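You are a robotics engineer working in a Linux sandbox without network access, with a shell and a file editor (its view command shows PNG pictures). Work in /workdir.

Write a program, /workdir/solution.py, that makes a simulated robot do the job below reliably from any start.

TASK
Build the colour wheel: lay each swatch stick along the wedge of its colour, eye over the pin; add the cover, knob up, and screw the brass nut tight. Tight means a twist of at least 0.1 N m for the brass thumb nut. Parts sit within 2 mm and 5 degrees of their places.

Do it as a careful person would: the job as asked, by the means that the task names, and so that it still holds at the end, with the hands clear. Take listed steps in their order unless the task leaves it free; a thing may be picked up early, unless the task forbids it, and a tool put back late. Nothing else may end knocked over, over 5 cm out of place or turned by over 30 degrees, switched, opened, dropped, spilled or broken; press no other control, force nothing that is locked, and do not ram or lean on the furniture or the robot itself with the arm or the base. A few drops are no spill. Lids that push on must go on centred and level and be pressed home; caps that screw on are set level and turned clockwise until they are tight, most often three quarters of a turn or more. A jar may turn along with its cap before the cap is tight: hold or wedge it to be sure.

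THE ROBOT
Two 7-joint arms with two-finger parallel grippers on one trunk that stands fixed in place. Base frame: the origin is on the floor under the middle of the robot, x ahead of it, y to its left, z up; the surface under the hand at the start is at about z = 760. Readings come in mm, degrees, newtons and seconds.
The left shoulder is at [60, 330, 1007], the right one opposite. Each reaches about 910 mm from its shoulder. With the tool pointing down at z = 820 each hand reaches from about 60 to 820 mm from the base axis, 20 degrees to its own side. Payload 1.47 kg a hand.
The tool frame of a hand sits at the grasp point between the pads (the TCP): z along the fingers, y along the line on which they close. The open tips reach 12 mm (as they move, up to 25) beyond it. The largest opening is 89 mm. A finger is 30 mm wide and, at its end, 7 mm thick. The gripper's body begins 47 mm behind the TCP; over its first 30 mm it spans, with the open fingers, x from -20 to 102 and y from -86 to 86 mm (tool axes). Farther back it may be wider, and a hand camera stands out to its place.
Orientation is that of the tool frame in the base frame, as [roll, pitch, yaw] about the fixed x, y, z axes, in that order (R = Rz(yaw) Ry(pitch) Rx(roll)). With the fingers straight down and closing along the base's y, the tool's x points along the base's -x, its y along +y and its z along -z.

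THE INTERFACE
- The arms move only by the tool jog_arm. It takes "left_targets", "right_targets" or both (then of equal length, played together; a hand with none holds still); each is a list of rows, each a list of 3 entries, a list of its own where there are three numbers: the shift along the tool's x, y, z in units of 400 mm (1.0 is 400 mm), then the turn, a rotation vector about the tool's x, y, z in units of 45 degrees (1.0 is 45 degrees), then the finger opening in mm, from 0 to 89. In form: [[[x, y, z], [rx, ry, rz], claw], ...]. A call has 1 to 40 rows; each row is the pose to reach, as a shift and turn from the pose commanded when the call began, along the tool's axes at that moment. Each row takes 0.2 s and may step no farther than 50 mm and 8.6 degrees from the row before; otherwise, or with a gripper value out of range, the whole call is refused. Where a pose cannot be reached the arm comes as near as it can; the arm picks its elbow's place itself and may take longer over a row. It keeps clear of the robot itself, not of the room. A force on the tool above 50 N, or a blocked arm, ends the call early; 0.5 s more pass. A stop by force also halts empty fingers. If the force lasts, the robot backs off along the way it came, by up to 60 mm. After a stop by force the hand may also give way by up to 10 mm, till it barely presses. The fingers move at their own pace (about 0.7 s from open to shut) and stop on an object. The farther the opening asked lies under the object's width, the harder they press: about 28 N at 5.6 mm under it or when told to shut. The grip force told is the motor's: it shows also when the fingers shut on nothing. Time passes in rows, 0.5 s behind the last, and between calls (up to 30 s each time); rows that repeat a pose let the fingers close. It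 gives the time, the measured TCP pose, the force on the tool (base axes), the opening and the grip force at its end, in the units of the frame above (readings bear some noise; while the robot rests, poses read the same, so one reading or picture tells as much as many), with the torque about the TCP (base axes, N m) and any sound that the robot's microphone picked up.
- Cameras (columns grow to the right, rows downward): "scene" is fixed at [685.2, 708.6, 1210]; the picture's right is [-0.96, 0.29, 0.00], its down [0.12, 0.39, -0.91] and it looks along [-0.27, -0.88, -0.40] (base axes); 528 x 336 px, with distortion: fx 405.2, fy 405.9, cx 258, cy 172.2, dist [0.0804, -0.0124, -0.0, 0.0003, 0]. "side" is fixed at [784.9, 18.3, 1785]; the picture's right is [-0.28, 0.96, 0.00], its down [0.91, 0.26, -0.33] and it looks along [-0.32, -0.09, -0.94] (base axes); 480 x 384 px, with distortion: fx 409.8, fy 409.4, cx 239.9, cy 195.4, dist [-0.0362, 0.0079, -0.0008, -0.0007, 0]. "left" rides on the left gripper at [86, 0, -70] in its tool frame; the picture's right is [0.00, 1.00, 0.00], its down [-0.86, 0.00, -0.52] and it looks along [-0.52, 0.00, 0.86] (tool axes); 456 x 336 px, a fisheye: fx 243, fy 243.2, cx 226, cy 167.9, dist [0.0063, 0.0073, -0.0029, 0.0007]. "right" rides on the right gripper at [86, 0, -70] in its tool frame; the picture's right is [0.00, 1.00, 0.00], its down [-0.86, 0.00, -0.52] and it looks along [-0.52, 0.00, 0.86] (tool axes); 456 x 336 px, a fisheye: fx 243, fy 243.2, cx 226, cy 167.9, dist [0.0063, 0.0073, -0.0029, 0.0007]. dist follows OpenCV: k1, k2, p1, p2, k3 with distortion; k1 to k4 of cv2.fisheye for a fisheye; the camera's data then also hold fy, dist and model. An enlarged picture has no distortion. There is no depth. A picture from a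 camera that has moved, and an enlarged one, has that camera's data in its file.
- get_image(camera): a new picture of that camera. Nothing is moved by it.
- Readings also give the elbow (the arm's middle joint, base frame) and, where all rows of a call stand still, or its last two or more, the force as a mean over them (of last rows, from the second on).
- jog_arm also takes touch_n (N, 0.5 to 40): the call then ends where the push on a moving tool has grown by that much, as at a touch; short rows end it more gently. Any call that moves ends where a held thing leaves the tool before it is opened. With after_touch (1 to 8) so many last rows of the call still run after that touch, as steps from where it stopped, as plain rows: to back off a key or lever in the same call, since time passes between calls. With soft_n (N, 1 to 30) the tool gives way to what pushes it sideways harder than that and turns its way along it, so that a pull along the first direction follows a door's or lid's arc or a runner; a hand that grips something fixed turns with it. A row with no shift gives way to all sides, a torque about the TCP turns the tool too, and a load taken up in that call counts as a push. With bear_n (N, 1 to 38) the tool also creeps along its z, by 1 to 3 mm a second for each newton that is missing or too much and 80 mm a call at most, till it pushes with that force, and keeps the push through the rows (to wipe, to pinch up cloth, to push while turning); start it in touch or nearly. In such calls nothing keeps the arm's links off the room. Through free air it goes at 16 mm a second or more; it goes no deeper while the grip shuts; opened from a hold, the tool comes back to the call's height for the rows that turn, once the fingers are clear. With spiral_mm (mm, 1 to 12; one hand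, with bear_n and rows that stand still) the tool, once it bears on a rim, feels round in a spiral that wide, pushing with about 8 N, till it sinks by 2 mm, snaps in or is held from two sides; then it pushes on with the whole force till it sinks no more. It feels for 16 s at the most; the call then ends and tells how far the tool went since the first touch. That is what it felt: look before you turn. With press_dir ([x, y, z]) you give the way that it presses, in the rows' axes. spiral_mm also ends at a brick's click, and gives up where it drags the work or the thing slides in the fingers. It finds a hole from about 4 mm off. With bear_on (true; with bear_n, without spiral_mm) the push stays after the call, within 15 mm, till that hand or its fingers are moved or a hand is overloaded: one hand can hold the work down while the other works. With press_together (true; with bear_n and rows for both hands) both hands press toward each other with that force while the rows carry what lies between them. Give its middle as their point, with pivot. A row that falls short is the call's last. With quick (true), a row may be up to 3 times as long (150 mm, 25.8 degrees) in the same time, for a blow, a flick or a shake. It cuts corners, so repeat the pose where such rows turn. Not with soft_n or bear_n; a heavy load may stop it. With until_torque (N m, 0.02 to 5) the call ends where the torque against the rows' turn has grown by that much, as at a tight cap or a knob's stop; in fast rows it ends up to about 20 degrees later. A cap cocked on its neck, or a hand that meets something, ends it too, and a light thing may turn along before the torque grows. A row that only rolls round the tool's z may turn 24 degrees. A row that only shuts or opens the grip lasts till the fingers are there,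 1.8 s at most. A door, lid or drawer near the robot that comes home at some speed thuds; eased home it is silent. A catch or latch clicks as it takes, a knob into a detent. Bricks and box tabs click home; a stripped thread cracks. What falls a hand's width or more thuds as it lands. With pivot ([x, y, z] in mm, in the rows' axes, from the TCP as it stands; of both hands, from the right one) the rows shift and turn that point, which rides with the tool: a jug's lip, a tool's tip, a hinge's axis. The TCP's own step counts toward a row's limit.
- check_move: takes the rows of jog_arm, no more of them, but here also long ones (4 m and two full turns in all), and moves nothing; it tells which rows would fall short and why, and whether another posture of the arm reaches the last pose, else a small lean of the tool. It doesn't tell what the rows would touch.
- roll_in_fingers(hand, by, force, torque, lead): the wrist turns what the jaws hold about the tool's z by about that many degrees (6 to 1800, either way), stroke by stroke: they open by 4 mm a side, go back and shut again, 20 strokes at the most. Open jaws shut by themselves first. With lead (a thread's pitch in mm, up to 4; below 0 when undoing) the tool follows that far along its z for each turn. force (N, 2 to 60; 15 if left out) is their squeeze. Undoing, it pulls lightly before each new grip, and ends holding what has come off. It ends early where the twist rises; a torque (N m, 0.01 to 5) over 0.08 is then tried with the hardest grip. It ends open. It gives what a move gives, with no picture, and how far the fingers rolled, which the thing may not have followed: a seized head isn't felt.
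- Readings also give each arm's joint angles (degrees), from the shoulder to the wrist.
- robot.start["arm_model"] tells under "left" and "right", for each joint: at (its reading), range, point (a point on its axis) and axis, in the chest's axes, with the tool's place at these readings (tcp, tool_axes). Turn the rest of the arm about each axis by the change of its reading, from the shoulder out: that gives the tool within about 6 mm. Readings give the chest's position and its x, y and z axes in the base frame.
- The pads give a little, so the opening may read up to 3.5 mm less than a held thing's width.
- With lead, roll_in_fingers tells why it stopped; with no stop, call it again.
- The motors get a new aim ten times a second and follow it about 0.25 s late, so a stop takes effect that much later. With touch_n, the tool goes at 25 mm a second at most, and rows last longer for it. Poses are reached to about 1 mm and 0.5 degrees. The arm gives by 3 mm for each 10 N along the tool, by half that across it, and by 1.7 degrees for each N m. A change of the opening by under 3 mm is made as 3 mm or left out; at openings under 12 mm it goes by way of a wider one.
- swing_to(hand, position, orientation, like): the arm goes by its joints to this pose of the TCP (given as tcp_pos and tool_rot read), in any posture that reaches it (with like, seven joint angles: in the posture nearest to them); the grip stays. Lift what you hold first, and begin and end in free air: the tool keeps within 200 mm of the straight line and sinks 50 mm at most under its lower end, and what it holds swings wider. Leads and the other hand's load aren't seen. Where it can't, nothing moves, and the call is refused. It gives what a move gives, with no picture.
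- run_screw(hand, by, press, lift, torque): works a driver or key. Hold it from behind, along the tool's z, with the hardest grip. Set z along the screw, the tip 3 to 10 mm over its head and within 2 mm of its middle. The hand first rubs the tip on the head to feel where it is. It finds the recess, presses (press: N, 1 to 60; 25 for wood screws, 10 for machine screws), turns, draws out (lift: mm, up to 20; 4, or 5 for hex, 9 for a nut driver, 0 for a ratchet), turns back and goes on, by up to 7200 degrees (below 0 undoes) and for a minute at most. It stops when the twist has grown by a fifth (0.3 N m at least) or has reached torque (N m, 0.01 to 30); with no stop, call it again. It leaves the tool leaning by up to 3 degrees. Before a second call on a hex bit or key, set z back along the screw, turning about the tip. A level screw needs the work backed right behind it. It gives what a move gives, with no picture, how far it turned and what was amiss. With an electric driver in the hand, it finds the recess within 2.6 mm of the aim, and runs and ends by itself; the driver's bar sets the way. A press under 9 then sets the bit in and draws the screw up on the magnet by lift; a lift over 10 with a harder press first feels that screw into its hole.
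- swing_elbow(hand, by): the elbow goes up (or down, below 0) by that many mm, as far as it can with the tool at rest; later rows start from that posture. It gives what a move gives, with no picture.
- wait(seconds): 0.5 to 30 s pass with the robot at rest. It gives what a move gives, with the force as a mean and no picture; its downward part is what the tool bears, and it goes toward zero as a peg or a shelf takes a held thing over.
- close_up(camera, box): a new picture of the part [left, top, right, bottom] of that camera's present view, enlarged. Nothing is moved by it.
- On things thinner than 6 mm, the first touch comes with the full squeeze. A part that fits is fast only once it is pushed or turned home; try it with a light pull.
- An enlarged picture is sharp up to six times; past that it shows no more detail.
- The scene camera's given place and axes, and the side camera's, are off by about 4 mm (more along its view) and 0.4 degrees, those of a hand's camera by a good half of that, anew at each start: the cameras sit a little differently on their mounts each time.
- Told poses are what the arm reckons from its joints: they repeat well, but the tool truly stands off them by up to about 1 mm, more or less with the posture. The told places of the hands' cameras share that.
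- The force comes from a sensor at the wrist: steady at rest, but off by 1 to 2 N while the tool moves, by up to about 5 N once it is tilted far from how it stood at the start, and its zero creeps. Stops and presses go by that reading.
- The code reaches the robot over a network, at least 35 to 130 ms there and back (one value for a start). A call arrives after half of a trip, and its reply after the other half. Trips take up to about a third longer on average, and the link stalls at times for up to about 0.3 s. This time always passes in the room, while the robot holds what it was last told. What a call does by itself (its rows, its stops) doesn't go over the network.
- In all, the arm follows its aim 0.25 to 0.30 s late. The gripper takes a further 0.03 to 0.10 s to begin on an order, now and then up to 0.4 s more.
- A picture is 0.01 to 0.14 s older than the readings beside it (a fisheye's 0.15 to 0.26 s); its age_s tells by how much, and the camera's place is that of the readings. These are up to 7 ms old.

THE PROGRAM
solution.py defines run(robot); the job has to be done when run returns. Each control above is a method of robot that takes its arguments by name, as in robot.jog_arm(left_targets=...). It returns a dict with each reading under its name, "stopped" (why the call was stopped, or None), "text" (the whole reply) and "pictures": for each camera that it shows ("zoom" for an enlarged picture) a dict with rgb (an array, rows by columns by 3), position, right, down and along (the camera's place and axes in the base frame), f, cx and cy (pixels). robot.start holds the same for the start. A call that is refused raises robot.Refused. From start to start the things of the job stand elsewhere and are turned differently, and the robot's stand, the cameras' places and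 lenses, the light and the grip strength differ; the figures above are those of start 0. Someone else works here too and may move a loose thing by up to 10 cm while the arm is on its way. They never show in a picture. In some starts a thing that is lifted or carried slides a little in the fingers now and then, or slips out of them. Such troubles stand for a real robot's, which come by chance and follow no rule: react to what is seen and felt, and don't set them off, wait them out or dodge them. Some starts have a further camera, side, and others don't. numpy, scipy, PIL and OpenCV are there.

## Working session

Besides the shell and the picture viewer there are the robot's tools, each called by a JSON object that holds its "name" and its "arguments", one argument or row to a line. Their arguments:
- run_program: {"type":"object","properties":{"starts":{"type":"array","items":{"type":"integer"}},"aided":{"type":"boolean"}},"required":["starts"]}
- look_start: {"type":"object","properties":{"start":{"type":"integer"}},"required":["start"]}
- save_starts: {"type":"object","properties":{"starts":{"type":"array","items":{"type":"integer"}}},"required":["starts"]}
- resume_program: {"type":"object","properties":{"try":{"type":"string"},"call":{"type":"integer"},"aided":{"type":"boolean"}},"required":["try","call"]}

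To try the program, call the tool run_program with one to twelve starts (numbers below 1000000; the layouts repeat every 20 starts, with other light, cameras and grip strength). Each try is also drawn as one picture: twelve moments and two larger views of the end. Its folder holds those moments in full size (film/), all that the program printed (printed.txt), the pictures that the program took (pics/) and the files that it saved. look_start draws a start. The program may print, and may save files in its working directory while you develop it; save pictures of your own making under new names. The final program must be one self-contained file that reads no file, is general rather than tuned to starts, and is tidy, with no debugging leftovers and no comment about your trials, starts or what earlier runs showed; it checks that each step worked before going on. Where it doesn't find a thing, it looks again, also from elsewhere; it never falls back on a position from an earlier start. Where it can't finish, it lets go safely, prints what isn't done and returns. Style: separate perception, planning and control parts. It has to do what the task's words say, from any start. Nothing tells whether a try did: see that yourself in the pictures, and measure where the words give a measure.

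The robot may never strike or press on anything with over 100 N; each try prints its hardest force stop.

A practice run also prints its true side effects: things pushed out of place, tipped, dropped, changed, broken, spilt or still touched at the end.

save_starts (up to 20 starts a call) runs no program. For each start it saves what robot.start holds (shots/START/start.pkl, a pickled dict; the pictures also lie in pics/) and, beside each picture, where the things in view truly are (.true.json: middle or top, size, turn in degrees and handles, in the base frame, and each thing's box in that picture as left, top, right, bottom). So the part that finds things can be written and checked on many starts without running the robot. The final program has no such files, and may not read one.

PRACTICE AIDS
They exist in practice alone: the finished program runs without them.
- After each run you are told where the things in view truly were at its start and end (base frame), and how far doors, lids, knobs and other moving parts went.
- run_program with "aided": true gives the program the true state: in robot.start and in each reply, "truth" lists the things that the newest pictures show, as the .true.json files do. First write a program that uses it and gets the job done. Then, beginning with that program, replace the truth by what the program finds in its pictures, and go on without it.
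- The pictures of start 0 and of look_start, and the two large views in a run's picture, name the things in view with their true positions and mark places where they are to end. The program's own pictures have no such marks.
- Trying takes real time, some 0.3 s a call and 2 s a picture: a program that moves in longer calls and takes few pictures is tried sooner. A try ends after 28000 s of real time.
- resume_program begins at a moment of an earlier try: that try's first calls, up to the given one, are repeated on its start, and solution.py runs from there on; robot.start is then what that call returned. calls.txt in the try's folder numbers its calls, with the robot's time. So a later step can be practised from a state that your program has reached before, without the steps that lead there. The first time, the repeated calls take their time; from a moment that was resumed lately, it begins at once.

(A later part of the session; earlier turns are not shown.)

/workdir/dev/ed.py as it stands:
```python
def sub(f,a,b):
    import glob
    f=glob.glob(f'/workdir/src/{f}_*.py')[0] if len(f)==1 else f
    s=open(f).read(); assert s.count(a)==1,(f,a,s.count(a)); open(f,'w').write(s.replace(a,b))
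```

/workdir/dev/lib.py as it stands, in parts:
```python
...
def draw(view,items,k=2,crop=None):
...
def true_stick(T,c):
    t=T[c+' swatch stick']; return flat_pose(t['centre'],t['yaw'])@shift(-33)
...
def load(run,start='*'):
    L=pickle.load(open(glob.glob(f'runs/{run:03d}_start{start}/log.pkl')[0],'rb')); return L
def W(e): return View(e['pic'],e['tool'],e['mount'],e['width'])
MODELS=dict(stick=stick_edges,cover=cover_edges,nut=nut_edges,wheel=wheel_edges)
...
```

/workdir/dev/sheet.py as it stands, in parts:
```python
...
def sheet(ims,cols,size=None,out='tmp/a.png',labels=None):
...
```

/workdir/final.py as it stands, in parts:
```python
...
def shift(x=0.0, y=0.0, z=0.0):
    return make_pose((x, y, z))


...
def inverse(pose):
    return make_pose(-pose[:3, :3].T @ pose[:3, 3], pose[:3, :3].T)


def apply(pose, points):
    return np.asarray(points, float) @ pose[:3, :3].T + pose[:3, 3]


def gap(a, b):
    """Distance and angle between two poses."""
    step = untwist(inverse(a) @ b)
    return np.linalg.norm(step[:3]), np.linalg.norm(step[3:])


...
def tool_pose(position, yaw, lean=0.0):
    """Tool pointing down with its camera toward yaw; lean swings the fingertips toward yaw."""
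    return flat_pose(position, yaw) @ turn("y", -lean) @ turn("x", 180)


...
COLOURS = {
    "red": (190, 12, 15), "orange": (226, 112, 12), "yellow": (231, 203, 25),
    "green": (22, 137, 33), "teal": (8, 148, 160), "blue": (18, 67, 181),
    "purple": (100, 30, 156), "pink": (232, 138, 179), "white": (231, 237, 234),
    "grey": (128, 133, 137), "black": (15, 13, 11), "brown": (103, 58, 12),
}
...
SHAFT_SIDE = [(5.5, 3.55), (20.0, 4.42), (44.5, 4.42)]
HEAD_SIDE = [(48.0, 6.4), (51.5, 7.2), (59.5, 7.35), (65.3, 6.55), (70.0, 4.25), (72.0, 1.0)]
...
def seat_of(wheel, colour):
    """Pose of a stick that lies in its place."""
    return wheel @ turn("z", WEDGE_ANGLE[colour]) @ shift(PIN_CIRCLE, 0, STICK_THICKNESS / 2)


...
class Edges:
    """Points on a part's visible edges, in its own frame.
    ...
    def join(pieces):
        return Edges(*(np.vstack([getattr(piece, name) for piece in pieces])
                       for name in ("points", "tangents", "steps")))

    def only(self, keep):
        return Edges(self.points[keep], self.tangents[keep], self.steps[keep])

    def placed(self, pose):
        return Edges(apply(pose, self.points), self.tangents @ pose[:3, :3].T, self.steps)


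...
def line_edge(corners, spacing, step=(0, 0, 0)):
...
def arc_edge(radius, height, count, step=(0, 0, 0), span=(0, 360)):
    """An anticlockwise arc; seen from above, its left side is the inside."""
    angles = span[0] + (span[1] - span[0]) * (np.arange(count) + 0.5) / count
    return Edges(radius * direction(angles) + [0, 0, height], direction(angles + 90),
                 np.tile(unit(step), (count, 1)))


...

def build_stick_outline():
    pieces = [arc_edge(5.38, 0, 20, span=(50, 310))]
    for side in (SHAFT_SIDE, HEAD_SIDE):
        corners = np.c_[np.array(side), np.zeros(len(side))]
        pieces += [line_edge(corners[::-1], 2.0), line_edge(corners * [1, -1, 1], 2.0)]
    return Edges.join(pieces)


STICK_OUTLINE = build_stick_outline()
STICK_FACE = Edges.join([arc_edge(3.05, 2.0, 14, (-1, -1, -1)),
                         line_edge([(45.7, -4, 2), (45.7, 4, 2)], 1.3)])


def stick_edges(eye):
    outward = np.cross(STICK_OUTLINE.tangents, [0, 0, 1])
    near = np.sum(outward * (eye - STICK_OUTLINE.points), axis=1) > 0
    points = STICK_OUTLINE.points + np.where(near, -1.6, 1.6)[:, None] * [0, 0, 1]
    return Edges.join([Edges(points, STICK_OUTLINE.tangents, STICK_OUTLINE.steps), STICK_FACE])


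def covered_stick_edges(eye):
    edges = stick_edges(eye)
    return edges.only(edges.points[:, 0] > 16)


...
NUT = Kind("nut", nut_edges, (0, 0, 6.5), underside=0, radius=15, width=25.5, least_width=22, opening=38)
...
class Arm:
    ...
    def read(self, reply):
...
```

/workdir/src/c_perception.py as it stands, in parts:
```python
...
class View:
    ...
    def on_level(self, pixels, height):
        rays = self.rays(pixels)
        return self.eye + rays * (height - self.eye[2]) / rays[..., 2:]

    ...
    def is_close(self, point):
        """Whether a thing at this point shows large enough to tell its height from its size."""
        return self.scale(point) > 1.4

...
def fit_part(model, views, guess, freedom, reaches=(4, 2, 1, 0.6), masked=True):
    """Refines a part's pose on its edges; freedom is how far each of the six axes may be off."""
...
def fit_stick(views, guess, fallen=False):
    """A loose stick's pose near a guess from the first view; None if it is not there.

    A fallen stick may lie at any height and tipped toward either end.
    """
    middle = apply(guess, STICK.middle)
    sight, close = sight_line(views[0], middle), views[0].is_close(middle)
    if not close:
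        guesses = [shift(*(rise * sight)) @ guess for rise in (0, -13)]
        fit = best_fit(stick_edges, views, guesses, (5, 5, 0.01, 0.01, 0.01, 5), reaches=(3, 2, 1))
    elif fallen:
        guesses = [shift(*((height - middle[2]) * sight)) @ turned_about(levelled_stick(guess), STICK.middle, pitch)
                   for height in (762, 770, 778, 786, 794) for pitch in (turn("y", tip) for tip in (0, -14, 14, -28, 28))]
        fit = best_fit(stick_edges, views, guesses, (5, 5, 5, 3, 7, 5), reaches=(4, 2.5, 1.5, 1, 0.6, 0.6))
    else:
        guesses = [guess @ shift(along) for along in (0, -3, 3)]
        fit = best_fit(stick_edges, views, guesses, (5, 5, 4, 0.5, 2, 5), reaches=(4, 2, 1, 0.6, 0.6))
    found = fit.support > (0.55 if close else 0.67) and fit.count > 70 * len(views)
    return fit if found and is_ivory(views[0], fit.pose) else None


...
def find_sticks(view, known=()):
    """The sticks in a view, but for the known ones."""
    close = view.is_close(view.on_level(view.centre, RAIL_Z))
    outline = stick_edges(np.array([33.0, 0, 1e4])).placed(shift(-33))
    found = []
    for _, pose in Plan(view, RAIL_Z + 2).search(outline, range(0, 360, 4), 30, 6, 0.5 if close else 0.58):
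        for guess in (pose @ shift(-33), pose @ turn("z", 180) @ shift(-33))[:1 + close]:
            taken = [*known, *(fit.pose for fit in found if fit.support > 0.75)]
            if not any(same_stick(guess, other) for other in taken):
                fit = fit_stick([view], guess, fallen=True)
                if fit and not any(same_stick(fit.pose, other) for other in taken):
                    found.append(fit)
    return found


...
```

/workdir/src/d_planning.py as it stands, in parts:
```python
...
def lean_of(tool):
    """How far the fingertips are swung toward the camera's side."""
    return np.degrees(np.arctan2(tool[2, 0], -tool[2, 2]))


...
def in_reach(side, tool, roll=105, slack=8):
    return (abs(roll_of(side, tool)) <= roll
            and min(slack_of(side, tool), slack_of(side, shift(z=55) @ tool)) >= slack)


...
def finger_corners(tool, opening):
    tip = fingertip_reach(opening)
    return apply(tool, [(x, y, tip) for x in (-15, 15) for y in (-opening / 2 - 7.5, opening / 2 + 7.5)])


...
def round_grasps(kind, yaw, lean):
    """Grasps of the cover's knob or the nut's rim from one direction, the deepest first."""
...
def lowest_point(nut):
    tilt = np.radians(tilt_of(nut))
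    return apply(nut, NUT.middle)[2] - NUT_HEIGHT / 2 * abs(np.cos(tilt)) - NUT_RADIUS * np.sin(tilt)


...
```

View /workdir/runs/018_start19/film.png

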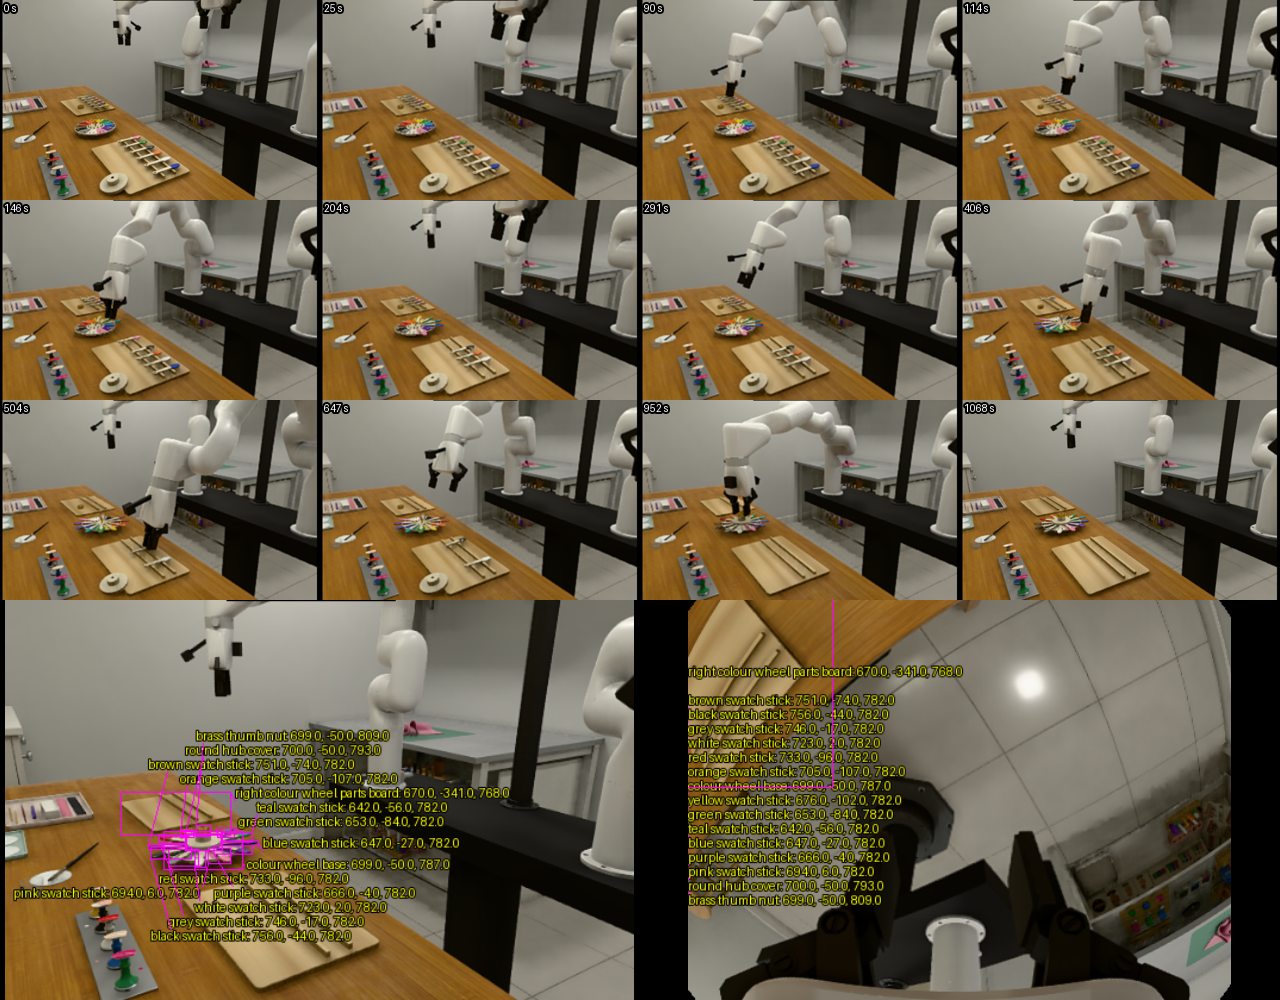

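```bash
cd /workdir; grep -A14 -m1 'add_nut' runs/018_start4/trace.txt | cut -c1-200; echo; grep -A75 -m1 'left the tool' runs/018_start19/trace.txt | grep -v 'wheel sup' | cut -c1-260; grep -B3 -A40 -m1 'left the tool' runs/018_start4/trace.txt | grep -E 'take |truth|lower|grip|\+ stick|lay_' | cut -c1-200
```

```text
#295 add_nut 
     v100 nut sup 0.89 108 [ 825.05 -356.75  766.54] yaw 30.05 tilt 29.49
     v100+ nut sup 0.85 216 [ 825.01 -356.48  765.6 ] yaw 30.0 tilt 29.27
#299 put_aside nut 0 ['right']
   SETBACK no hand can take the nut from where it lies ['set_on_post', 'fetch_round', 'choose_round_pick', 'put_aside']
#299 let_go 
     hand right [ 786.28 -306.64  888.12] [-19.   40.4  27.7  84.4 -30.8  36.3  22.2]
#301 take_stock 
     v102 wheel NONE
     v103 wheel sup 0.72 140 [ 693.31 -219.41  779.8 ] yaw 144.41 tilt 0.0
     v105 wheel sup 0.72 183 [ 691.78 -221.27  779.76] yaw 144.84 tilt 0.0
#310 inspect_wheel 
     v106 wheel sup 0.85 286 [ 693.1  -220.4   779.71] yaw 144.66 tilt 0.05
     v106 height cover 2.92
     v107 wheel sup 0.85 286 [ 693.23 -220.88  779.59] yaw 144.67 tilt 0.06

   #250 jog_arm stopped in row 6 (left hand): the held thing left the tool; the commanded pose is now the measured one
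   SETBACK the left arm was stopped: stopped in row 6 (left hand): the held thing left the tool; the commanded pose is now the measured one ['lay_stick', 'carry', 'travel', 'go']
#250 let_go 
     grip 0.0 F [ 0.1 -0.4  0.2]
     hand left [645.22  91.03 874.18] [32.2 25.7 -8.2 98.5 -8.9 44.3 45.7]
#253 take_stock 
#262 inspect_wheel 
   inspected: missing ['white', 'black'] False False
     v97 stick sup 0.78 106 [700.03 150.99 777.82] yaw -176.92 tilt 5.79
#269 measure_stick 
     v98+ stick sup 0.69 212 [700.11 149.64 779.36] yaw -175.9 tilt 18.32
     v98 stick sup 0.61 106 [700.01 145.28 764.04] yaw -176.18 tilt 3.04
     v98+ stick sup 0.6 212 [700.05 150.35 779.89] yaw -174.92 tilt 8.38
   sticks 2 True {'white': (703, 284, 778, 436), 'black': (700, 150, 779, 436)}
   truth odd {'base': ([699.0, -51.0, 787.0], 68.0, 0), 'cover': ([795.0, 297.0, 775.0], -136.0, 11), 'nut': ([708.0, -295.0, 774.0], -131.0, 0)}
#273 lay_stick black right cost 234
#273 measure_stick 
     v100+ stick sup 0.74 212 [699.28 151.12 778.85] yaw -175.42 tilt 1.05
     v100 stick sup 0.68 106 [698.41 146.97 765.09] yaw -177.2 tilt 6.93
     v100+ stick sup 0.75 212 [699.43 150.78 779.41] yaw -175.86 tilt 16.69
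#279 take stick right lean 26/25 facing -0.9 open 28 tip [47.   1.3  3.8]
     lower left 0.41 F [-0.1 -0.7 -1.1]
     grip 0.0 F [-0.2 -0.7 -1.2]
   SETBACK the stick is not in the fingers ['work_on_sticks', 'lay_stick', 'take', 'check_grip']
#281 let_go 
     grip 0.0 F [-0.3 -0.7 -1.1]
     hand right [652.79 147.97 877.25] [ 40.3  47.    3.5  66.9 -22.7  47.1  51.4]
#284 take_stock 
#293 inspect_wheel 
   inspected: missing ['white', 'black'] False False
     v108 stick sup 0.86 106 [699.24 156.46 777.85] yaw -169.3 tilt 4.39
#301 measure_stick 
     v109+ stick sup 0.66 212 [699.09 156.33 780.36] yaw -170.16 tilt 17.51
     v109 stick sup 0.58 106 [698.94 150.86 761.28] yaw -169.9 tilt 2.59
     v109+ stick sup 0.64 212 [698.82 156.71 779.39] yaw -169.64 tilt 2.63
   sticks 2 True {'white': (703, 284, 778, 450), 'black': (699, 156, 780, 450)}
   truth odd {'base': ([699.0, -51.0, 787.0], 68.0, 0), 'cover': ([795.0, 297.0, 775.0], -136.0, 11), 'nut': ([708.0, -295.0, 774.0], -131.0, 0)}
#305 lay_stick black right cost 234
#305 measure_stick 
     v111+ stick sup 0.78 212 [698.34 156.9  777.92] yaw -169.99 tilt 15.29
#311 take stick right lean 25/24 facing -0.9 open 28 tip [46.9  1.2  3.7]
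     lower left 0.03 F [-0.5 -0.5 -1. ]
     grip 14.8 F [-0.5 -0.6 -0.6]
     v113 held sup 0.78 90 d [ 0.1   0.17 -0.98 -0.13 -0.34 -0.34]
     v114 held sup 0.79 90 d [ 0.02 -0.25 -0.57 -0.17 -0.77  0.36]
     v115 held sup 0.8 90 d [-0.04 -0.11 -0.27 -0.17 -0.56  0.25]
     lower left 0.48 F [-2.2  0.5  0.2]
     v116 seated black True
     v117 seated black True
#325 move_wheel [698. -51.] 28
     lower left -0.42 F [ 0.  -0.6 -0.2]
     grip 5.8 F [ 0.6 -0.6 -0.3]
#333 lay_stick white left cost 0
     v120 stick sup 0.96 106 [702.83 283.05 778.11] yaw -178.69 tilt 0.11
#336 take stick left lean 15/15 facing -1.0 open 28 tip [55.6  0.  -1.7]
     lower left -0.13 F [ 0.1 -0.4  0.3]
     grip 14.8 F [ 0.3 -0.6  0.5]
     v121 held sup 0.79 92 d [ 2.52  0.23 -0.56  0.07  0.94  0.13]
     v122 held sup 0.79 94 d [ 0.03 -0.02  0.23 -0.04 -0.87 -0.05]
#143 take stick right lean 15/16 facing -1.0 open 28 tip [55.6  0.  -1.7]
     lower left 0.39 F [-0.3  0.3 -0.4]
     grip 14.8 F [-0.3  0.4 -0.4]
   SETBACK the right arm was stopped: stopped in row 4 (right hand): the held thing left the tool; the commanded pose is now the measured one ['work_on_sticks', 'lay_stick', 'take', 'go']
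     grip 0.0 F [ 0.2  0.2 -0.5]
     v56+ stick sup 0.7 212 [ 733.11 -374.7   778.49] yaw 174.94 tilt 15.21
     v56+ stick sup 0.68 212 [ 733.11 -374.67  778.29] yaw 174.97 tilt 12.84
   truth odd {'base': ([694.0, -221.0, 787.0], -142.0, 0), 'cover': ([807.0, -40.0, 777.0], -107.0, 0), 'nut': ([828.0, -356.0, 772.0], -176.0, 29)}
#169 lay_stick purple right cost 0
#171 take stick right lean 15/15 facing -1.0 open 28 tip [55.6  0.  -1.7]
     lower left -0.85 F [-0.3  0.3 -0.4]
     grip 14.8 F [-0.3  0.3  0. ]
     lower left 0.08 F [-0.2  0.5  0.4]
#183 lay_stick yellow right cost 158
     v63+ stick sup 0.67 212 [ 733.07 -374.74  778.99] yaw 174.82 tilt 14.08
     v63+ stick sup 0.66 212 [ 733.07 -374.75  778.98] yaw 174.79 tilt 14.33
#188 take stick right lean -1/-0 facing -1.0 open 28 tip [61.1 -1.1 -4.2]
```

```bash
cd /workdir; cat > dev/t17.py <<'E'
exec(open('dev/lib.py').read())
L=load(18,19)
for i in (98,99,100,101,111,112): print(i,L[i]['truth']['black swatch stick']['centre'],L[i]['truth']['black swatch stick']['yaw'],L[i]['truth']['black swatch stick']['tilt'],W(L[i]).eye,L[i]['side'])
L4=load(18,4)
for i in (63,64): print(i,L4[i]['truth']['yellow swatch stick'])
ims=[draw(W(l[i]),[(MODELS[k],p) for k,p in l[i]['fits'][-1:]],k=2) for l,i in ((L,98),(L,99),(L,100),(L,101),(L4,63),(L4,64))]
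sheet(ims,3,520)
E
python dev/t17.py
```

```text
98 [666.0, 148.0, 778.0] -176.0 0 [662.88 203.3  974.45] left
99 [666.0, 148.0, 778.0] -176.0 0 [670.96  93.62 975.25] left
100 [666.0, 148.0, 778.0] -176.0 0 [664.   200.94 978.54] right
101 [666.0, 148.0, 778.0] -176.0 0 [672.3   91.44 979.74] right
111 [665.0, 151.0, 778.0] -170.0 0 [659.8  203.34 983.04] right
112 [665.0, 151.0, 778.0] -170.0 0 [677.04  94.44 980.14] right
63 {'name': 'yellow swatch stick', 'centre': [700.0, -372.0, 778.0], 'size': [77.0, 15.0, 4.0], 'yaw': 175.0, 'tilt': 0, 'foot_top_z': [776.0, 780.0]}
64 {'name': 'yellow swatch stick', 'centre': [700.0, -372.0, 778.0], 'size': [77.0, 15.0, 4.0], 'yaw': 175.0, 'tilt': 0, 'foot_top_z': [776.0, 780.0]}
```

View /workdir/tmp/a.png

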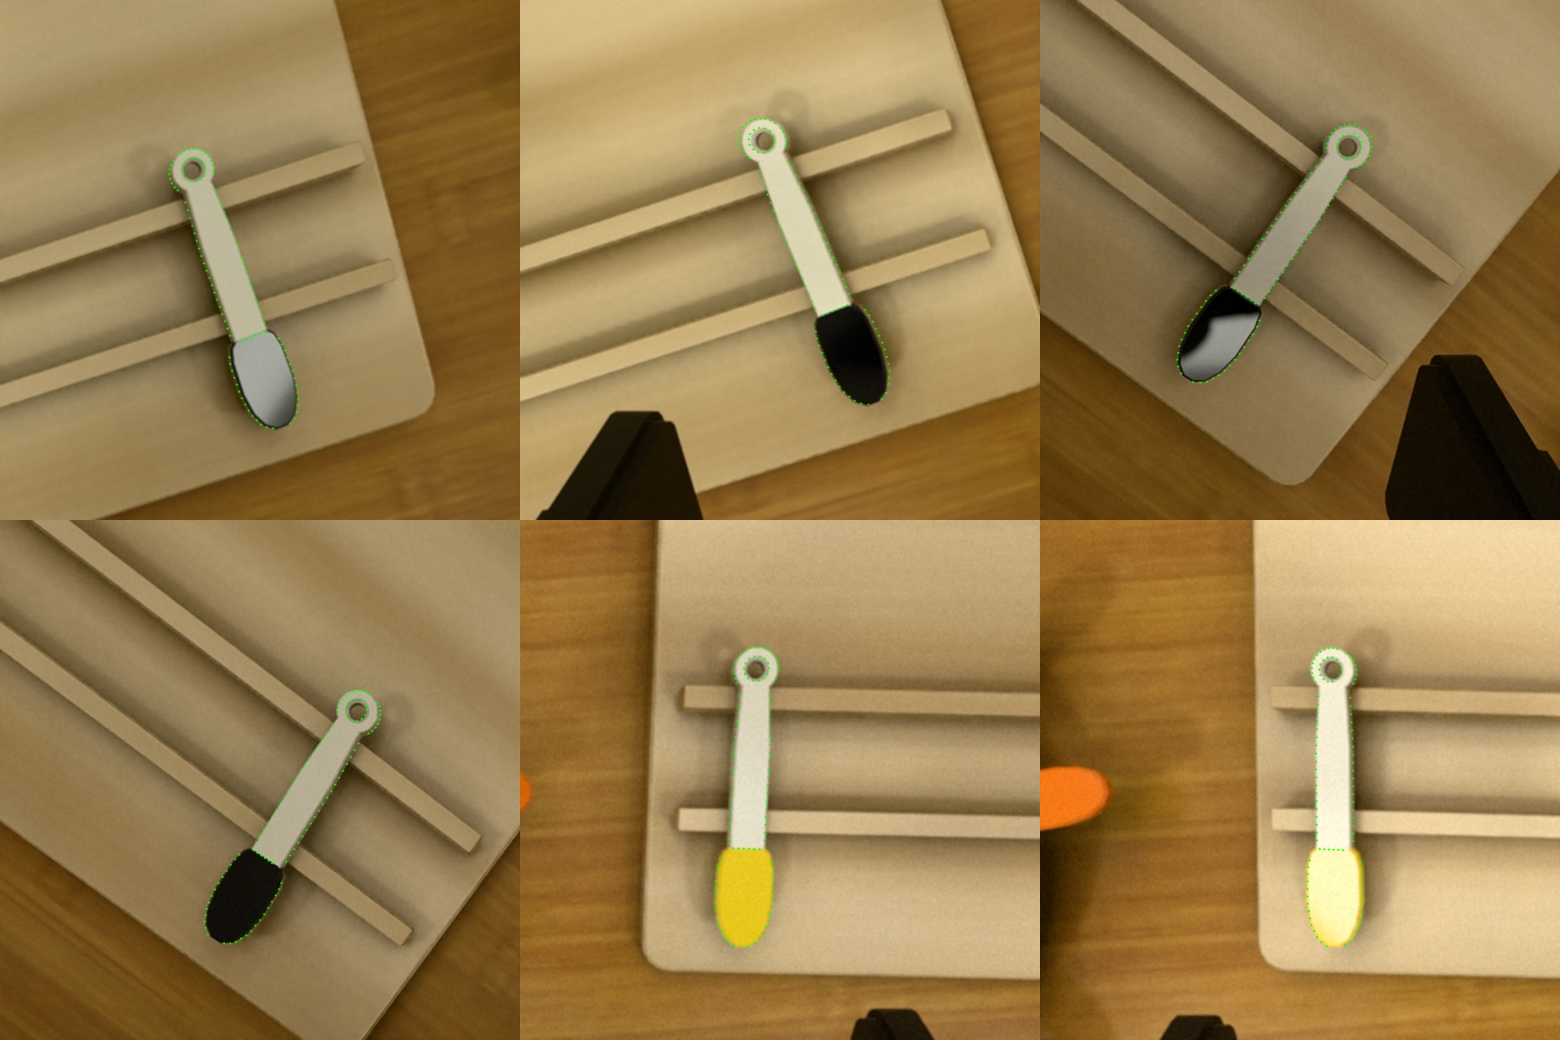

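```bash
cd /workdir; cat > dev/t17.py <<'E'
exec(open('dev/lib.py').read())
L=load(18,19); L4=load(18,4)
def mk(near_z,far_z):
    def m(eye):
        outward = np.cross(STICK_OUTLINE.tangents, [0, 0, 1])
        near = np.sum(outward * (eye - STICK_OUTLINE.points), axis=1) > 0
        points = STICK_OUTLINE.points + np.where(near, near_z, far_z)[:, None] * [0, 0, 1]
        return Edges.join([Edges(points, STICK_OUTLINE.tangents, STICK_OUTLINE.steps), STICK_FACE])
    return m
def rp(p): return np.round([np.degrees(np.arcsin(p[2,1])),np.degrees(np.arcsin(p[2,0]))],1)
for l,i,c in ((L,98,'black'),(L,100,'black'),(L,111,'black'),(L4,63,'yellow'),(L4,56,'yellow')):
    vs=[W(l[i]),W(l[i+1])]; t=true_stick(l[i]['truth'],c)
    print(i,'logged roll,pitch',[rp(p) for k,p in l[i+1]['fits']])
    for nz,fz in ((-1.6,1.6),(0,1.6),(1.6,1.6),(2,2)):
        for fr in ((5,5,5,3,7,5),(5,5,5,0.5,7,5)):
            f=fit_part(mk(nz,fz),vs,t,fr,reaches=(4, 2.5, 1.5, 1, 0.6, 0.6)); print('   ',nz,fz,fr[3],round(f.support,2),round(f.error,2),(inverse(t)@f.pose)[:3,3],rp(f.pose))
ims=[draw(W(l[i]),[],k=3,crop=(apply(true_stick(l[i]['truth'],c),(33,0,0)),44)) for l,i,c in ((L,98,'black'),(L,99,'black'),(L4,63,'yellow'))]
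sheet(ims,3,560)
E
python dev/t17.py
```

```text
98 logged roll,pitch [array([18.3,  0.5]), array([-8.3, -1. ])]
    -1.6 1.6 3 0.65 0.12 [-1.07  0.44  0.93] [ 0.7 -0.4]
    -1.6 1.6 0.5 0.65 0.12 [-1.06  0.44  0.91] [ 0.  -0.4]
    0 1.6 3 0.67 0.17 [-1.1   0.34  1.28] [ 0.6 -0.5]
    0 1.6 0.5 0.67 0.17 [-1.1   0.34  1.31] [ 0.  -0.6]
    1.6 1.6 3 0.86 0.11 [-1.08  0.47  1.01] [ 1.1 -0.5]
    1.6 1.6 0.5 0.85 0.11 [-1.08  0.45  1.01] [ 0.1 -0.5]
    2 2 3 0.85 0.11 [-1.08  0.48  0.65] [ 1.  -0.5]
    2 2 0.5 0.85 0.11 [-1.09  0.45  0.65] [ 0.1 -0.5]
100 logged roll,pitch [array([ 1.1, -0. ]), array([16.7,  0.5])]
    -1.6 1.6 3 0.74 0.11 [-0.42 -0.79  0.84] [ 0.4 -0. ]
    -1.6 1.6 0.5 0.74 0.11 [-0.41 -0.79  0.84] [ 0. -0.]
    0 1.6 3 0.68 0.18 [-0.41 -0.78  1.05] [ 0.1 -0.1]
    0 1.6 0.5 0.69 0.17 [-0.41 -0.77  1.08] [-0.  -0.1]
    1.6 1.6 3 0.91 0.1 [-0.38 -0.77  1.06] [ 0.6 -0.3]
    1.6 1.6 0.5 0.9 0.1 [-0.37 -0.78  1.06] [ 0.  -0.3]
    2 2 3 0.9 0.1 [-0.36 -0.76  0.71] [ 0.6 -0.4]
    2 2 0.5 0.9 0.1 [-0.36 -0.78  0.7 ] [ 0.1 -0.4]
111 logged roll,pitch [array([15.3,  0.7])]
    -1.6 1.6 3 0.74 0.13 [-0.83 -0.34 -0.61] [0.4 0.3]
    -1.6 1.6 0.5 0.73 0.13 [-0.83 -0.34 -0.61] [0.  0.3]
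    0 1.6 3 0.75 0.17 [-0.79 -0.26 -0.12] [1.8 0.1]
    0 1.6 0.5 0.74 0.17 [-0.76 -0.24 -0.07] [ 0. -0.]
    1.6 1.6 3 0.83 0.12 [-0.84 -0.29 -0.35] [-0.1 -0.4]
    1.6 1.6 0.5 0.85 0.12 [-0.82 -0.3  -0.41] [ 0.  -0.1]
    2 2 3 0.82 0.12 [-0.8  -0.29 -0.74] [-0.1 -0.3]
    2 2 0.5 0.83 0.12 [-0.79 -0.3  -0.78] [ 0.  -0.2]
63 logged roll,pitch [array([14.1, -0.6]), array([14.3, -0.6])]
    -1.6 1.6 3 0.58 0.13 [-0.22 -0.32  0.26] [-0.5 -0. ]
    -1.6 1.6 0.5 0.58 0.13 [-0.22 -0.31  0.26] [-0. -0.]
    0 1.6 3 0.7 0.15 [-0.17 -0.29  0.54] [-0.9 -0.6]
    0 1.6 0.5 0.7 0.16 [-0.17 -0.3   0.53] [-0.  -0.6]
    1.6 1.6 3 0.78 0.12 [-0.18 -0.31  0.33] [ 1.  -0.3]
    1.6 1.6 0.5 0.77 0.12 [-0.18 -0.34  0.34] [ 0.1 -0.4]
    2 2 3 0.78 0.12 [-0.18 -0.3  -0.02] [ 0.9 -0.4]
    2 2 0.5 0.77 0.12 [-0.18 -0.34 -0.01] [ 0.1 -0.4]
56 logged roll,pitch [array([15.2, -0.8]), array([12.8, -0.7])]
    -1.6 1.6 3 0.63 0.13 [-0.26 -0.3  -0.27] [-0.1  0.1]
    -1.6 1.6 0.5 0.63 0.13 [-0.27 -0.3  -0.28] [-0.   0.1]
    0 1.6 3 0.7 0.17 [-0.24 -0.28 -0.03] [-0.8 -0.4]
    0 1.6 0.5 0.72 0.16 [-0.22 -0.32  0.08] [ 0. -1.]
    1.6 1.6 3 0.81 0.11 [-0.3  -0.21 -0.38] [1.7 0.3]
    1.6 1.6 0.5 0.8 0.12 [-0.3  -0.26 -0.37] [0.1 0.3]
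    2 2 3 0.8 0.11 [-0.3  -0.21 -0.71] [1.6 0.2]
    2 2 0.5 0.79 0.12 [-0.29 -0.27 -0.7 ] [0.1 0.2]
```

View /workdir/tmp/a.png

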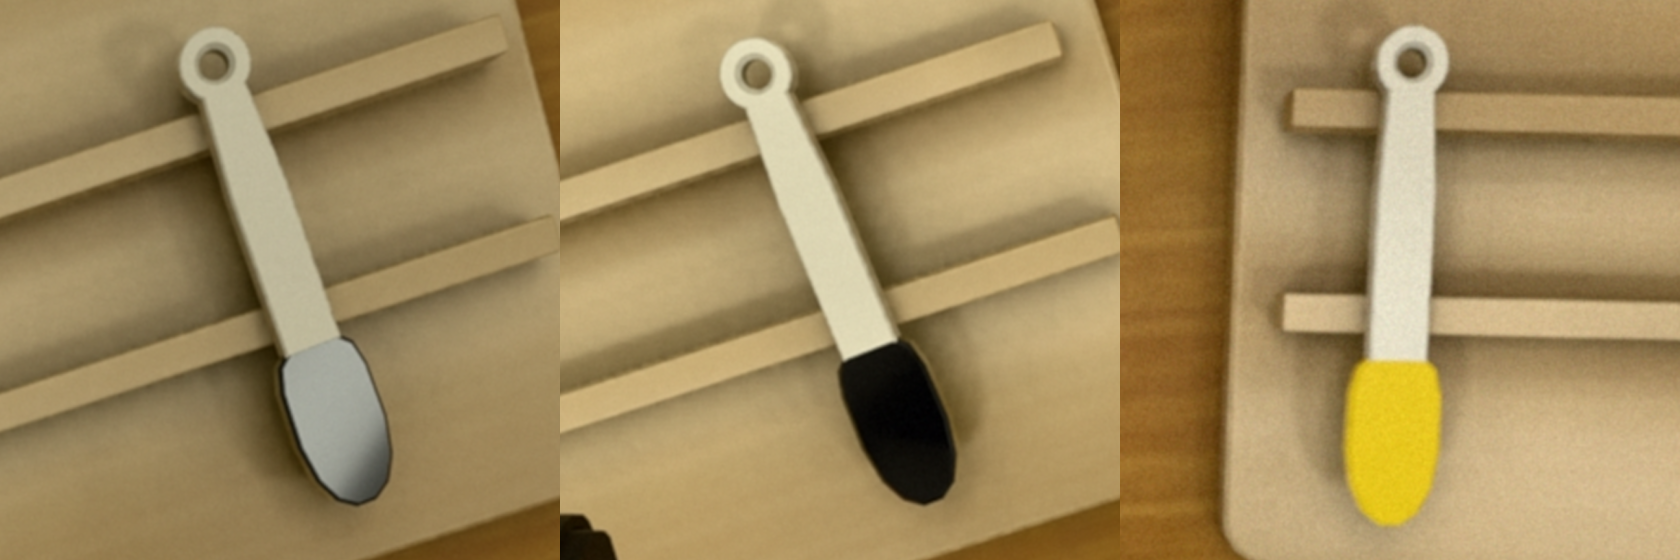

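```bash
cd /workdir; cat > dev/t18.py <<'E'
exec(open('dev/lib.py').read())
def mk(shaft_z,head_z,far_z=1.6):
    def m(eye):
        outward = np.cross(STICK_OUTLINE.tangents, [0, 0, 1])
        near = np.sum(outward * (eye - STICK_OUTLINE.points), axis=1) > 0
        points = STICK_OUTLINE.points + np.where(near, np.where(STICK_OUTLINE.points[:,0]>46,head_z,shaft_z), far_z)[:, None] * [0, 0, 1]
        return Edges.join([Edges(points, STICK_OUTLINE.tangents, STICK_OUTLINE.steps), STICK_FACE])
    return m
def rp(p): return np.array([np.degrees(np.arcsin(p[2,1])),np.degrees(np.arcsin(p[2,0]))])
V_={'old':mk(-1.6,-1.6),'top':mk(1.6,1.6),'top2':mk(1.9,1.9,1.9),'mix0':mk(1.6,0),'mix-':mk(1.6,-1.6)}
R={}
for st in (1,4,5,18,19):
    L=load(18,st)
    for i,e in enumerate(L):
        v=W(e); T=e['truth']
        sts=[p for k,p in e['fits'] if k=='stick']
        for p in sts[:4]:
            cs=[c for c in COLOURS if c+' swatch stick' in T and gap(true_stick(T,c),p)[0]<5]
            if not cs: continue
            t=true_stick(T,cs[0])
            if not v.is_close(t[:3,3]): cat='wide'; fr=(5,5,.01,.01,.01,5); re=(3,2,1); g=t
            elif e['width']<35 and len(e['fits'])>1: cat='held'; fr=(3,2,3,2,6,3); re=(2,1,.6,.6); g=p
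            elif e['width']<35: cat='hover'; fr=(5,5,4,.5,2,5); re=(4,2,1,.6,.6); g=t
            else: cat='side'; fr=(5,5,4,.5,2,5); re=(4,2,1,.6,.6); g=t
            for n,m in V_.items():
                f=fit_part(m,[v],g,fr,reaches=re); R.setdefault((cat,n),[]).append([f.support,*(inverse(g)@f.pose)[:3,3],*(rp(f.pose)-rp(g))])
        if e['width']>80 and v.is_close(v.on_level(v.centre,780)):
            ws=[p for k,p in e['fits'] if k=='wheel']
            if ws and 'round hub cover' in T and T['round hub cover']['centre'][2]<785:
                for c in COLOURS:
                    s=seat_of(ws[-1],c)
                    if c+' swatch stick' in T and gap(true_stick(T,c),s)[0]<4:
                        for n,m in V_.items():
                            f=fit_part(m,[v],s,(2,2,2,.5,2,3),reaches=(1.5,1,.6,.6)); R.setdefault(('inspect',n),[]).append([f.support,*(inverse(s)@f.pose)[:3,3],*(rp(f.pose)-rp(s))])
for k in sorted(R):
    a=np.array(R[k]); print(k,len(a),'min',a[:,0].min().round(2),'mean',a.mean(0),'sd',a.std(0))
E
python dev/t18.py
```

```text
('held', 'mix-') 152 min 0.62 mean [ 0.83 -0.09  0.07  0.46 -0.09 -0.37] sd [0.06 0.26 0.23 0.63 0.29 0.5 ]
('held', 'mix0') 152 min 0.64 mean [ 0.83 -0.09  0.07  0.49 -0.1  -0.4 ] sd [0.06 0.26 0.23 0.62 0.3  0.52]
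('held', 'old') 152 min 0.67 mean [ 0.83 -0.01 -0.    0.17  0.01 -0.15] sd [0.05 0.06 0.03 0.3  0.18 0.41]
('held', 'top') 152 min 0.63 mean [ 0.83 -0.09  0.07  0.49 -0.08 -0.42] sd [0.06 0.24 0.21 0.56 0.25 0.53]
('held', 'top2') 152 min 0.63 mean [ 0.83 -0.09  0.08  0.45 -0.08 -0.41] sd [0.06 0.26 0.23 0.58 0.25 0.54]
('hover', 'mix-') 57 min 0.8 mean [ 0.94 -0.81  0.07  0.24  0.   -0.13] sd [0.04 0.54 0.5  0.49 0.   0.28]
('hover', 'mix0') 57 min 0.8 mean [ 0.94 -0.82  0.07  0.24 -0.   -0.13] sd [0.04 0.54 0.5  0.49 0.   0.28]
('hover', 'old') 57 min 0.8 mean [ 0.94 -0.81  0.07  0.22  0.   -0.12] sd [0.04 0.54 0.5  0.52 0.01 0.28]
('hover', 'top') 57 min 0.8 mean [ 0.94 -0.82  0.07  0.23 -0.   -0.12] sd [0.04 0.54 0.5  0.5  0.   0.28]
('hover', 'top2') 57 min 0.8 mean [ 0.94 -0.81  0.07  0.25 -0.   -0.35] sd [0.04 0.53 0.5  0.48 0.   0.29]
('inspect', 'mix-') 184 min 0.79 mean [ 0.92 -0.03 -0.04 -0.27  0.   -0.25] sd [0.04 0.21 0.18 0.26 0.01 0.31]
('inspect', 'mix0') 184 min 0.8 mean [ 0.93 -0.04 -0.04 -0.25  0.   -0.25] sd [0.04 0.21 0.18 0.27 0.   0.31]
('inspect', 'old') 184 min 0.67 mean [ 0.88  0.05 -0.04 -0.56 -0.   -0.2 ] sd [0.06 0.22 0.23 0.27 0.03 0.32]
('inspect', 'top') 184 min 0.8 mean [ 0.93 -0.04 -0.04 -0.24  0.   -0.25] sd [0.04 0.21 0.18 0.27 0.01 0.31]
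('inspect', 'top2') 184 min 0.79 mean [ 0.93 -0.05 -0.04 -0.27  0.   -0.37] sd [0.04 0.21 0.18 0.28 0.01 0.29]
('side', 'mix-') 114 min 0.72 mean [ 0.86 -0.5  -0.14  0.01  0.01  0.09] sd [0.04 0.48 0.49 0.55 0.02 0.43]
('side', 'mix0') 114 min 0.73 mean [ 0.87 -0.5  -0.14  0.03  0.01  0.21] sd [0.04 0.48 0.48 0.51 0.02 0.51]
('side', 'old') 114 min 0.59 mean [ 0.76 -0.49 -0.11  0.07  0.   -0.01] sd [0.09 0.49 0.49 0.55 0.02 0.4 ]
('side', 'top') 114 min 0.73 mean [ 0.87 -0.5  -0.14  0.05  0.01  0.27] sd [0.06 0.49 0.48 0.52 0.02 0.5 ]
('side', 'top2') 114 min 0.73 mean [ 0.87 -0.49 -0.14 -0.14  0.01  0.18] sd [0.06 0.49 0.48 0.51 0.02 0.5 ]
('wide', 'mix-') 69 min 0.78 mean [ 0.89 -0.49 -0.63  0.   -0.   -0.  ] sd [0.04 0.82 0.52 0.   0.   0.  ]
('wide', 'mix0') 69 min 0.81 mean [ 0.91 -0.46 -0.64  0.   -0.   -0.  ] sd [0.04 0.83 0.52 0.   0.   0.  ]
('wide', 'old') 69 min 0.79 mean [ 0.9  -0.36 -0.66 -0.    0.   -0.  ] sd [0.03 0.87 0.68 0.   0.   0.  ]
('wide', 'top') 69 min 0.83 mean [ 0.91 -0.43 -0.64  0.   -0.    0.  ] sd [0.03 0.83 0.52 0.   0.   0.  ]
('wide', 'top2') 69 min 0.83 mean [ 0.91 -0.43 -0.64  0.   -0.    0.  ] sd [0.03 0.83 0.53 0.   0.   0.  ]
```

```bash
cd /workdir; python - <<'E'
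exec(open('dev/ed.py').read())
sub('b','''def build_stick_outline():
    pieces = [arc_edge(5.38, 0, 20, span=(50, 310))]
    for side in (SHAFT_SIDE, HEAD_SIDE):
        corners = np.c_[np.array(side), np.zeros(len(side))]
        pieces += [line_edge(corners[::-1], 2.0), line_edge(corners * [1, -1, 1], 2.0)]
    return Edges.join(pieces)


STICK_OUTLINE = build_stick_outline()
STICK_FACE = Edges.join([arc_edge(3.05, 2.0, 14, (-1, -1, -1)),
                         line_edge([(45.7, -4, 2), (45.7, 4, 2)], 1.3)])


def stick_edges(eye):
    outward = np.cross(STICK_OUTLINE.tangents, [0, 0, 1])
    near = np.sum(outward * (eye - STICK_OUTLINE.points), axis=1) > 0
    points = STICK_OUTLINE.points + np.where(near, -1.6, 1.6)[:, None] * [0, 0, 1]
    return Edges.join([Edges(points, STICK_OUTLINE.tangents, STICK_OUTLINE.steps), STICK_FACE])


def covered_stick_edges(eye):
    edges = stick_edges(eye)
    return edges.only(edges.points[:, 0] > 16)
''','''def build_stick_edges():
    """The outline of a stick's upper face, its eye and the line where its head begins."""
    pieces = [arc_edge(5.38, 1.6, 20, span=(50, 310)), arc_edge(3.05, 2.0, 14, (-1, -1, -1)),
              line_edge([(45.7, -4, 2), (45.7, 4, 2)], 1.3)]
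    for side in (SHAFT_SIDE, HEAD_SIDE):
        corners = np.c_[np.array(side), np.full(len(side), 1.6)]
        pieces += [line_edge(corners[::-1], 2.0), line_edge(corners * [1, -1, 1], 2.0)]
    return Edges.join(pieces)


STICK_EDGES = build_stick_edges()


def stick_edges(eye):
    return STICK_EDGES


def covered_stick_edges(eye):
    return STICK_EDGES.only(STICK_EDGES.points[:, 0] > 16)
''')
sub('c','(5, 5, 5, 3, 7, 5)','(5, 5, 5, 0.5, 7, 5)')
sub('c','stick_edges(np.array([33.0, 0, 1e4])).placed(shift(-33))','STICK_EDGES.placed(shift(-33))')
E
cat > dev/t19.py <<'E'
exec(open('dev/lib.py').read())
L=load(18,4); part=L[101]['fits'][-1][1]; print(part, apply(part,NUT.middle), lowest_point(part))
ims=[draw(W(L[i]),[(nut_edges,part)],k=2) for i in (100,101)]; sheet(ims,2,500)
kind=NUT
for yaw in range(0,360,10):
  row=[]
  for lean in range(0,96,5):
    posture=part@tool_pose((0,0,0),yaw,lean)
    if not -6<lean_of(posture)<48 or abs(posture[2,1])>0.35: row.append(' .  '); continue
    gs=round_grasps(kind,yaw,lean); tool=part@gs[-1] if gs else None
    if tool is None: row.append(' e  '); continue
    z=finger_corners(tool,38)[:,2].min()
    row.append('%3.0f'%(z-768)+('R' if in_reach('right',tool,roll=130) else ' '))
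  print('%3d'%yaw,''.join(row))
E
python dev/t19.py; grep -A6 add_nut runs/016_start4/trace.txt; grep -A22 'def round_transfers' old/src_v1/d_planning.py
```

```text
[[   0.76   -0.5     0.43  825.01]
 [   0.44    0.87    0.24 -356.48]
 [  -0.49    0.01    0.87  765.6 ]
 [   0.      0.      0.      1.  ]] [ 827.78 -354.93  771.27] 759.2465168308237
  0  .   .   .   .   .    2   3   3   2   1   0R -1R -2R -3R -5R -6R .   .   .   .  
 10  .   .   .   .   .   -0   1   1   0  -1  -2  -3R -4R -6R -7R -8R .   .   .   .  
 20  .   .   .   .   .   -2  -1  -2  -2  -4  -5  -5  -7  -8R -9R-10R .   .   .   .  
 30  .   .   .   .   -4  -3  -3  -4  -4  -6  -7  -8  -9 -10 -11  .   .   .   .   .  
 40  .   .   .   .   -5  -5  -6  -6  -7  -8  -9 -10 -11 -12 -13  .   .   .   .   .  
 50  .   .   .   .   .   .   .   .   .   .   .   .   .   .   .   .   .   .   .   .  
 60  .   .   .   .   .   .   .   .   .   .   .   .   .   .   .   .   .   .   .   .  
 70  .   .   .   .   .   .   .   .   .   .   .   .   .   .   .   .   .   .   .   .  
 80  .   .   .   .   .   .   .   .   .   .   .   .   .   .   .   .   .   .   .   .  
 90  .   .   .   .   .   .   .   .   .   .   .   .   .   .   .   .   .   .   .   .  
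100  .   .   .   .   .   .   .   .   .   .   .   .   .   .   .   .   .   .   .   .  
110  .   .   .   .   .   .   .   .   .   .   .   .   .   .   .   .   .   .   .   .  
120  .   .   .   .   .   .   .   .   .   .   .   .   .   .   .   .   .   .   .   .  
130  .   .   .   .   .   .   .   .   .   .   .   .   .   .   .   .   .   .   .   .  
140  -9 -10 -10  -9  -9  .   .   .   .   .   .   .   .   .   .   .   .   .   .   .  
150  -7  -8  -8  -8  -7  .   .   .   .   .   .   .   .   .   .   .   .   .   .   .  
160  -6  -7  -7  -6  -5  .   .   .   .   .   .   .   .   .   .   .   .   .   .   .  
170  -4  -5  -5  -4  .   .   .   .   .   .   .   .   .   .   .   .   .   .   .   .  
180  -2  -3  -3  -2  .   .   .   .   .   .   .   .   .   .   .   .   .   .   .   .  
190  -4  -5  -5  -4  .   .   .   .   .   .   .   .   .   .   .   .   .   .   .   .  
200  -6  -7  -7  -6  -6  .   .   .   .   .   .   .   .   .   .   .   .   .   .   .  
210  -8  -9  -8  -8  -7  .   .   .   .   .   .   .   .   .   .   .   .   .   .   .  
220  -9 -10 -10  -9  -9  .   .   .   .   .   .   .   .   .   .   .   .   .   .   .  
230  .   .   .   .   .   .   .   .   .   .   .   .   .   .   .   .   .   .   .   .  
240  .   .   .   .   .   .   .   .   .   .   .   .   .   .   .   .   .   .   .   .  
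250  .   .   .   .   .   .   .   .   .   .   .   .   .   .   .   .   .   .   .   .  
260  .   .   .   .   .   .   .   .   .   .   .   .   .   .   .   .   .   .   .   .  
270  .   .   .   .   .   .   .   .   .   .   .   .   .   .   .   .   .   .   .   .  
280  .   .   .   .   .   .   .   .   .   .   .   .   .   .   .   .   .   .   .   .  
290  .   .   .   .   .   .   .   .   .   .   .   .   .   .   .   .   .   .   .   .  
300  .   .   .   .   .   .   .   .   .   .   .   .   .   .   .   .   .   .   .   .  
310  .   .   .   .   .   .   .   .   .   .   .   .   .   .   .   .   .   .   .   .  
320  .   .   .   .   -5  -5  -5  -6  -6  -8R -8R -9R-11R-12R-13R .   .   .   .   .  
330  .   .   .   .   .   -3  -3  -4  -4  -6R -6R -7R -8R-10R-11R .   .   .   .   .  
340  .   .   .   .   .   -2  -1  -1  -2  -3R -4R -5R -6R -7R -9R-10R .   .   .   .  
350  .   .   .   .   .   -0   1   1   0  -1R -2R -3R -4R -5R -7R -8R .   .   .   .  
#300 add_nut 
     v95 nut sup 0.89 108 [ 824.82 -357.28  766.88] yaw -40.82 tilt 29.38
     v96 nut sup 0.84 108 [ 824.38 -356.6   766.27] yaw -41.03 tilt 29.41
     v95 nut sup 0.76 216 [ 824.67 -356.95  765.51] yaw 45.09 tilt 29.15
#306 take nut lean 45 tip [ 5.8 -2.1 13.6]
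     lower left -4.14 F [ 0.3  0.3 -0.8]
     grip 25.6 F [ 0.3  0.2 -0.7]
def round_transfers(kind, part, seat, room_at):
    """Ways to set the cover or the nut on the post, the best first."""
    options = []
    on_table = tilt_of(part) < 6 and part[2, 3] < BOARD_Z - 4
    for side, yaw, lean in itertools.product(SIDES, range(0, 360, 10), range(0, 46, 5)):
        dip = (15 - min(9.0, 0.4 * lean)) * np.sin(np.radians(lean))
        for height in [COVER_DISC + 1.2 + dip] if kind is COVER else np.arange(2.0, 7.6):
            grasp = round_grasp(height, yaw, lean, kind.width)
            corners = finger_corners(part @ grasp, kind.opening)
            floor = TABLE_Z if on_table and kind is NUT and has_room(corners, room_at) else BOARD_Z
            if kind is COVER or corners[:, 2].min() >= floor + 1:
                break
        else:
            continue
        tool = part @ grasp
        if tool[2, 0] < -0.1 or abs(tool[2, 1]) > 0.3 or not in_reach(side, tool):
            continue
        target = seat @ turn("z", outward(side, seat[:3, 3]) - heading(seat[:3, 0]) - yaw)
        if in_reach(side, shift(z=20) @ target @ grasp):
            cost = lean + 3 * height + abs(roll_of(side, tool)) / 8 + 40 * abs(tool[2, 1])
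            options.append(Transfer(side, grasp, target, cost))
    return sorted(options, key=lambda option: option.cost)
```

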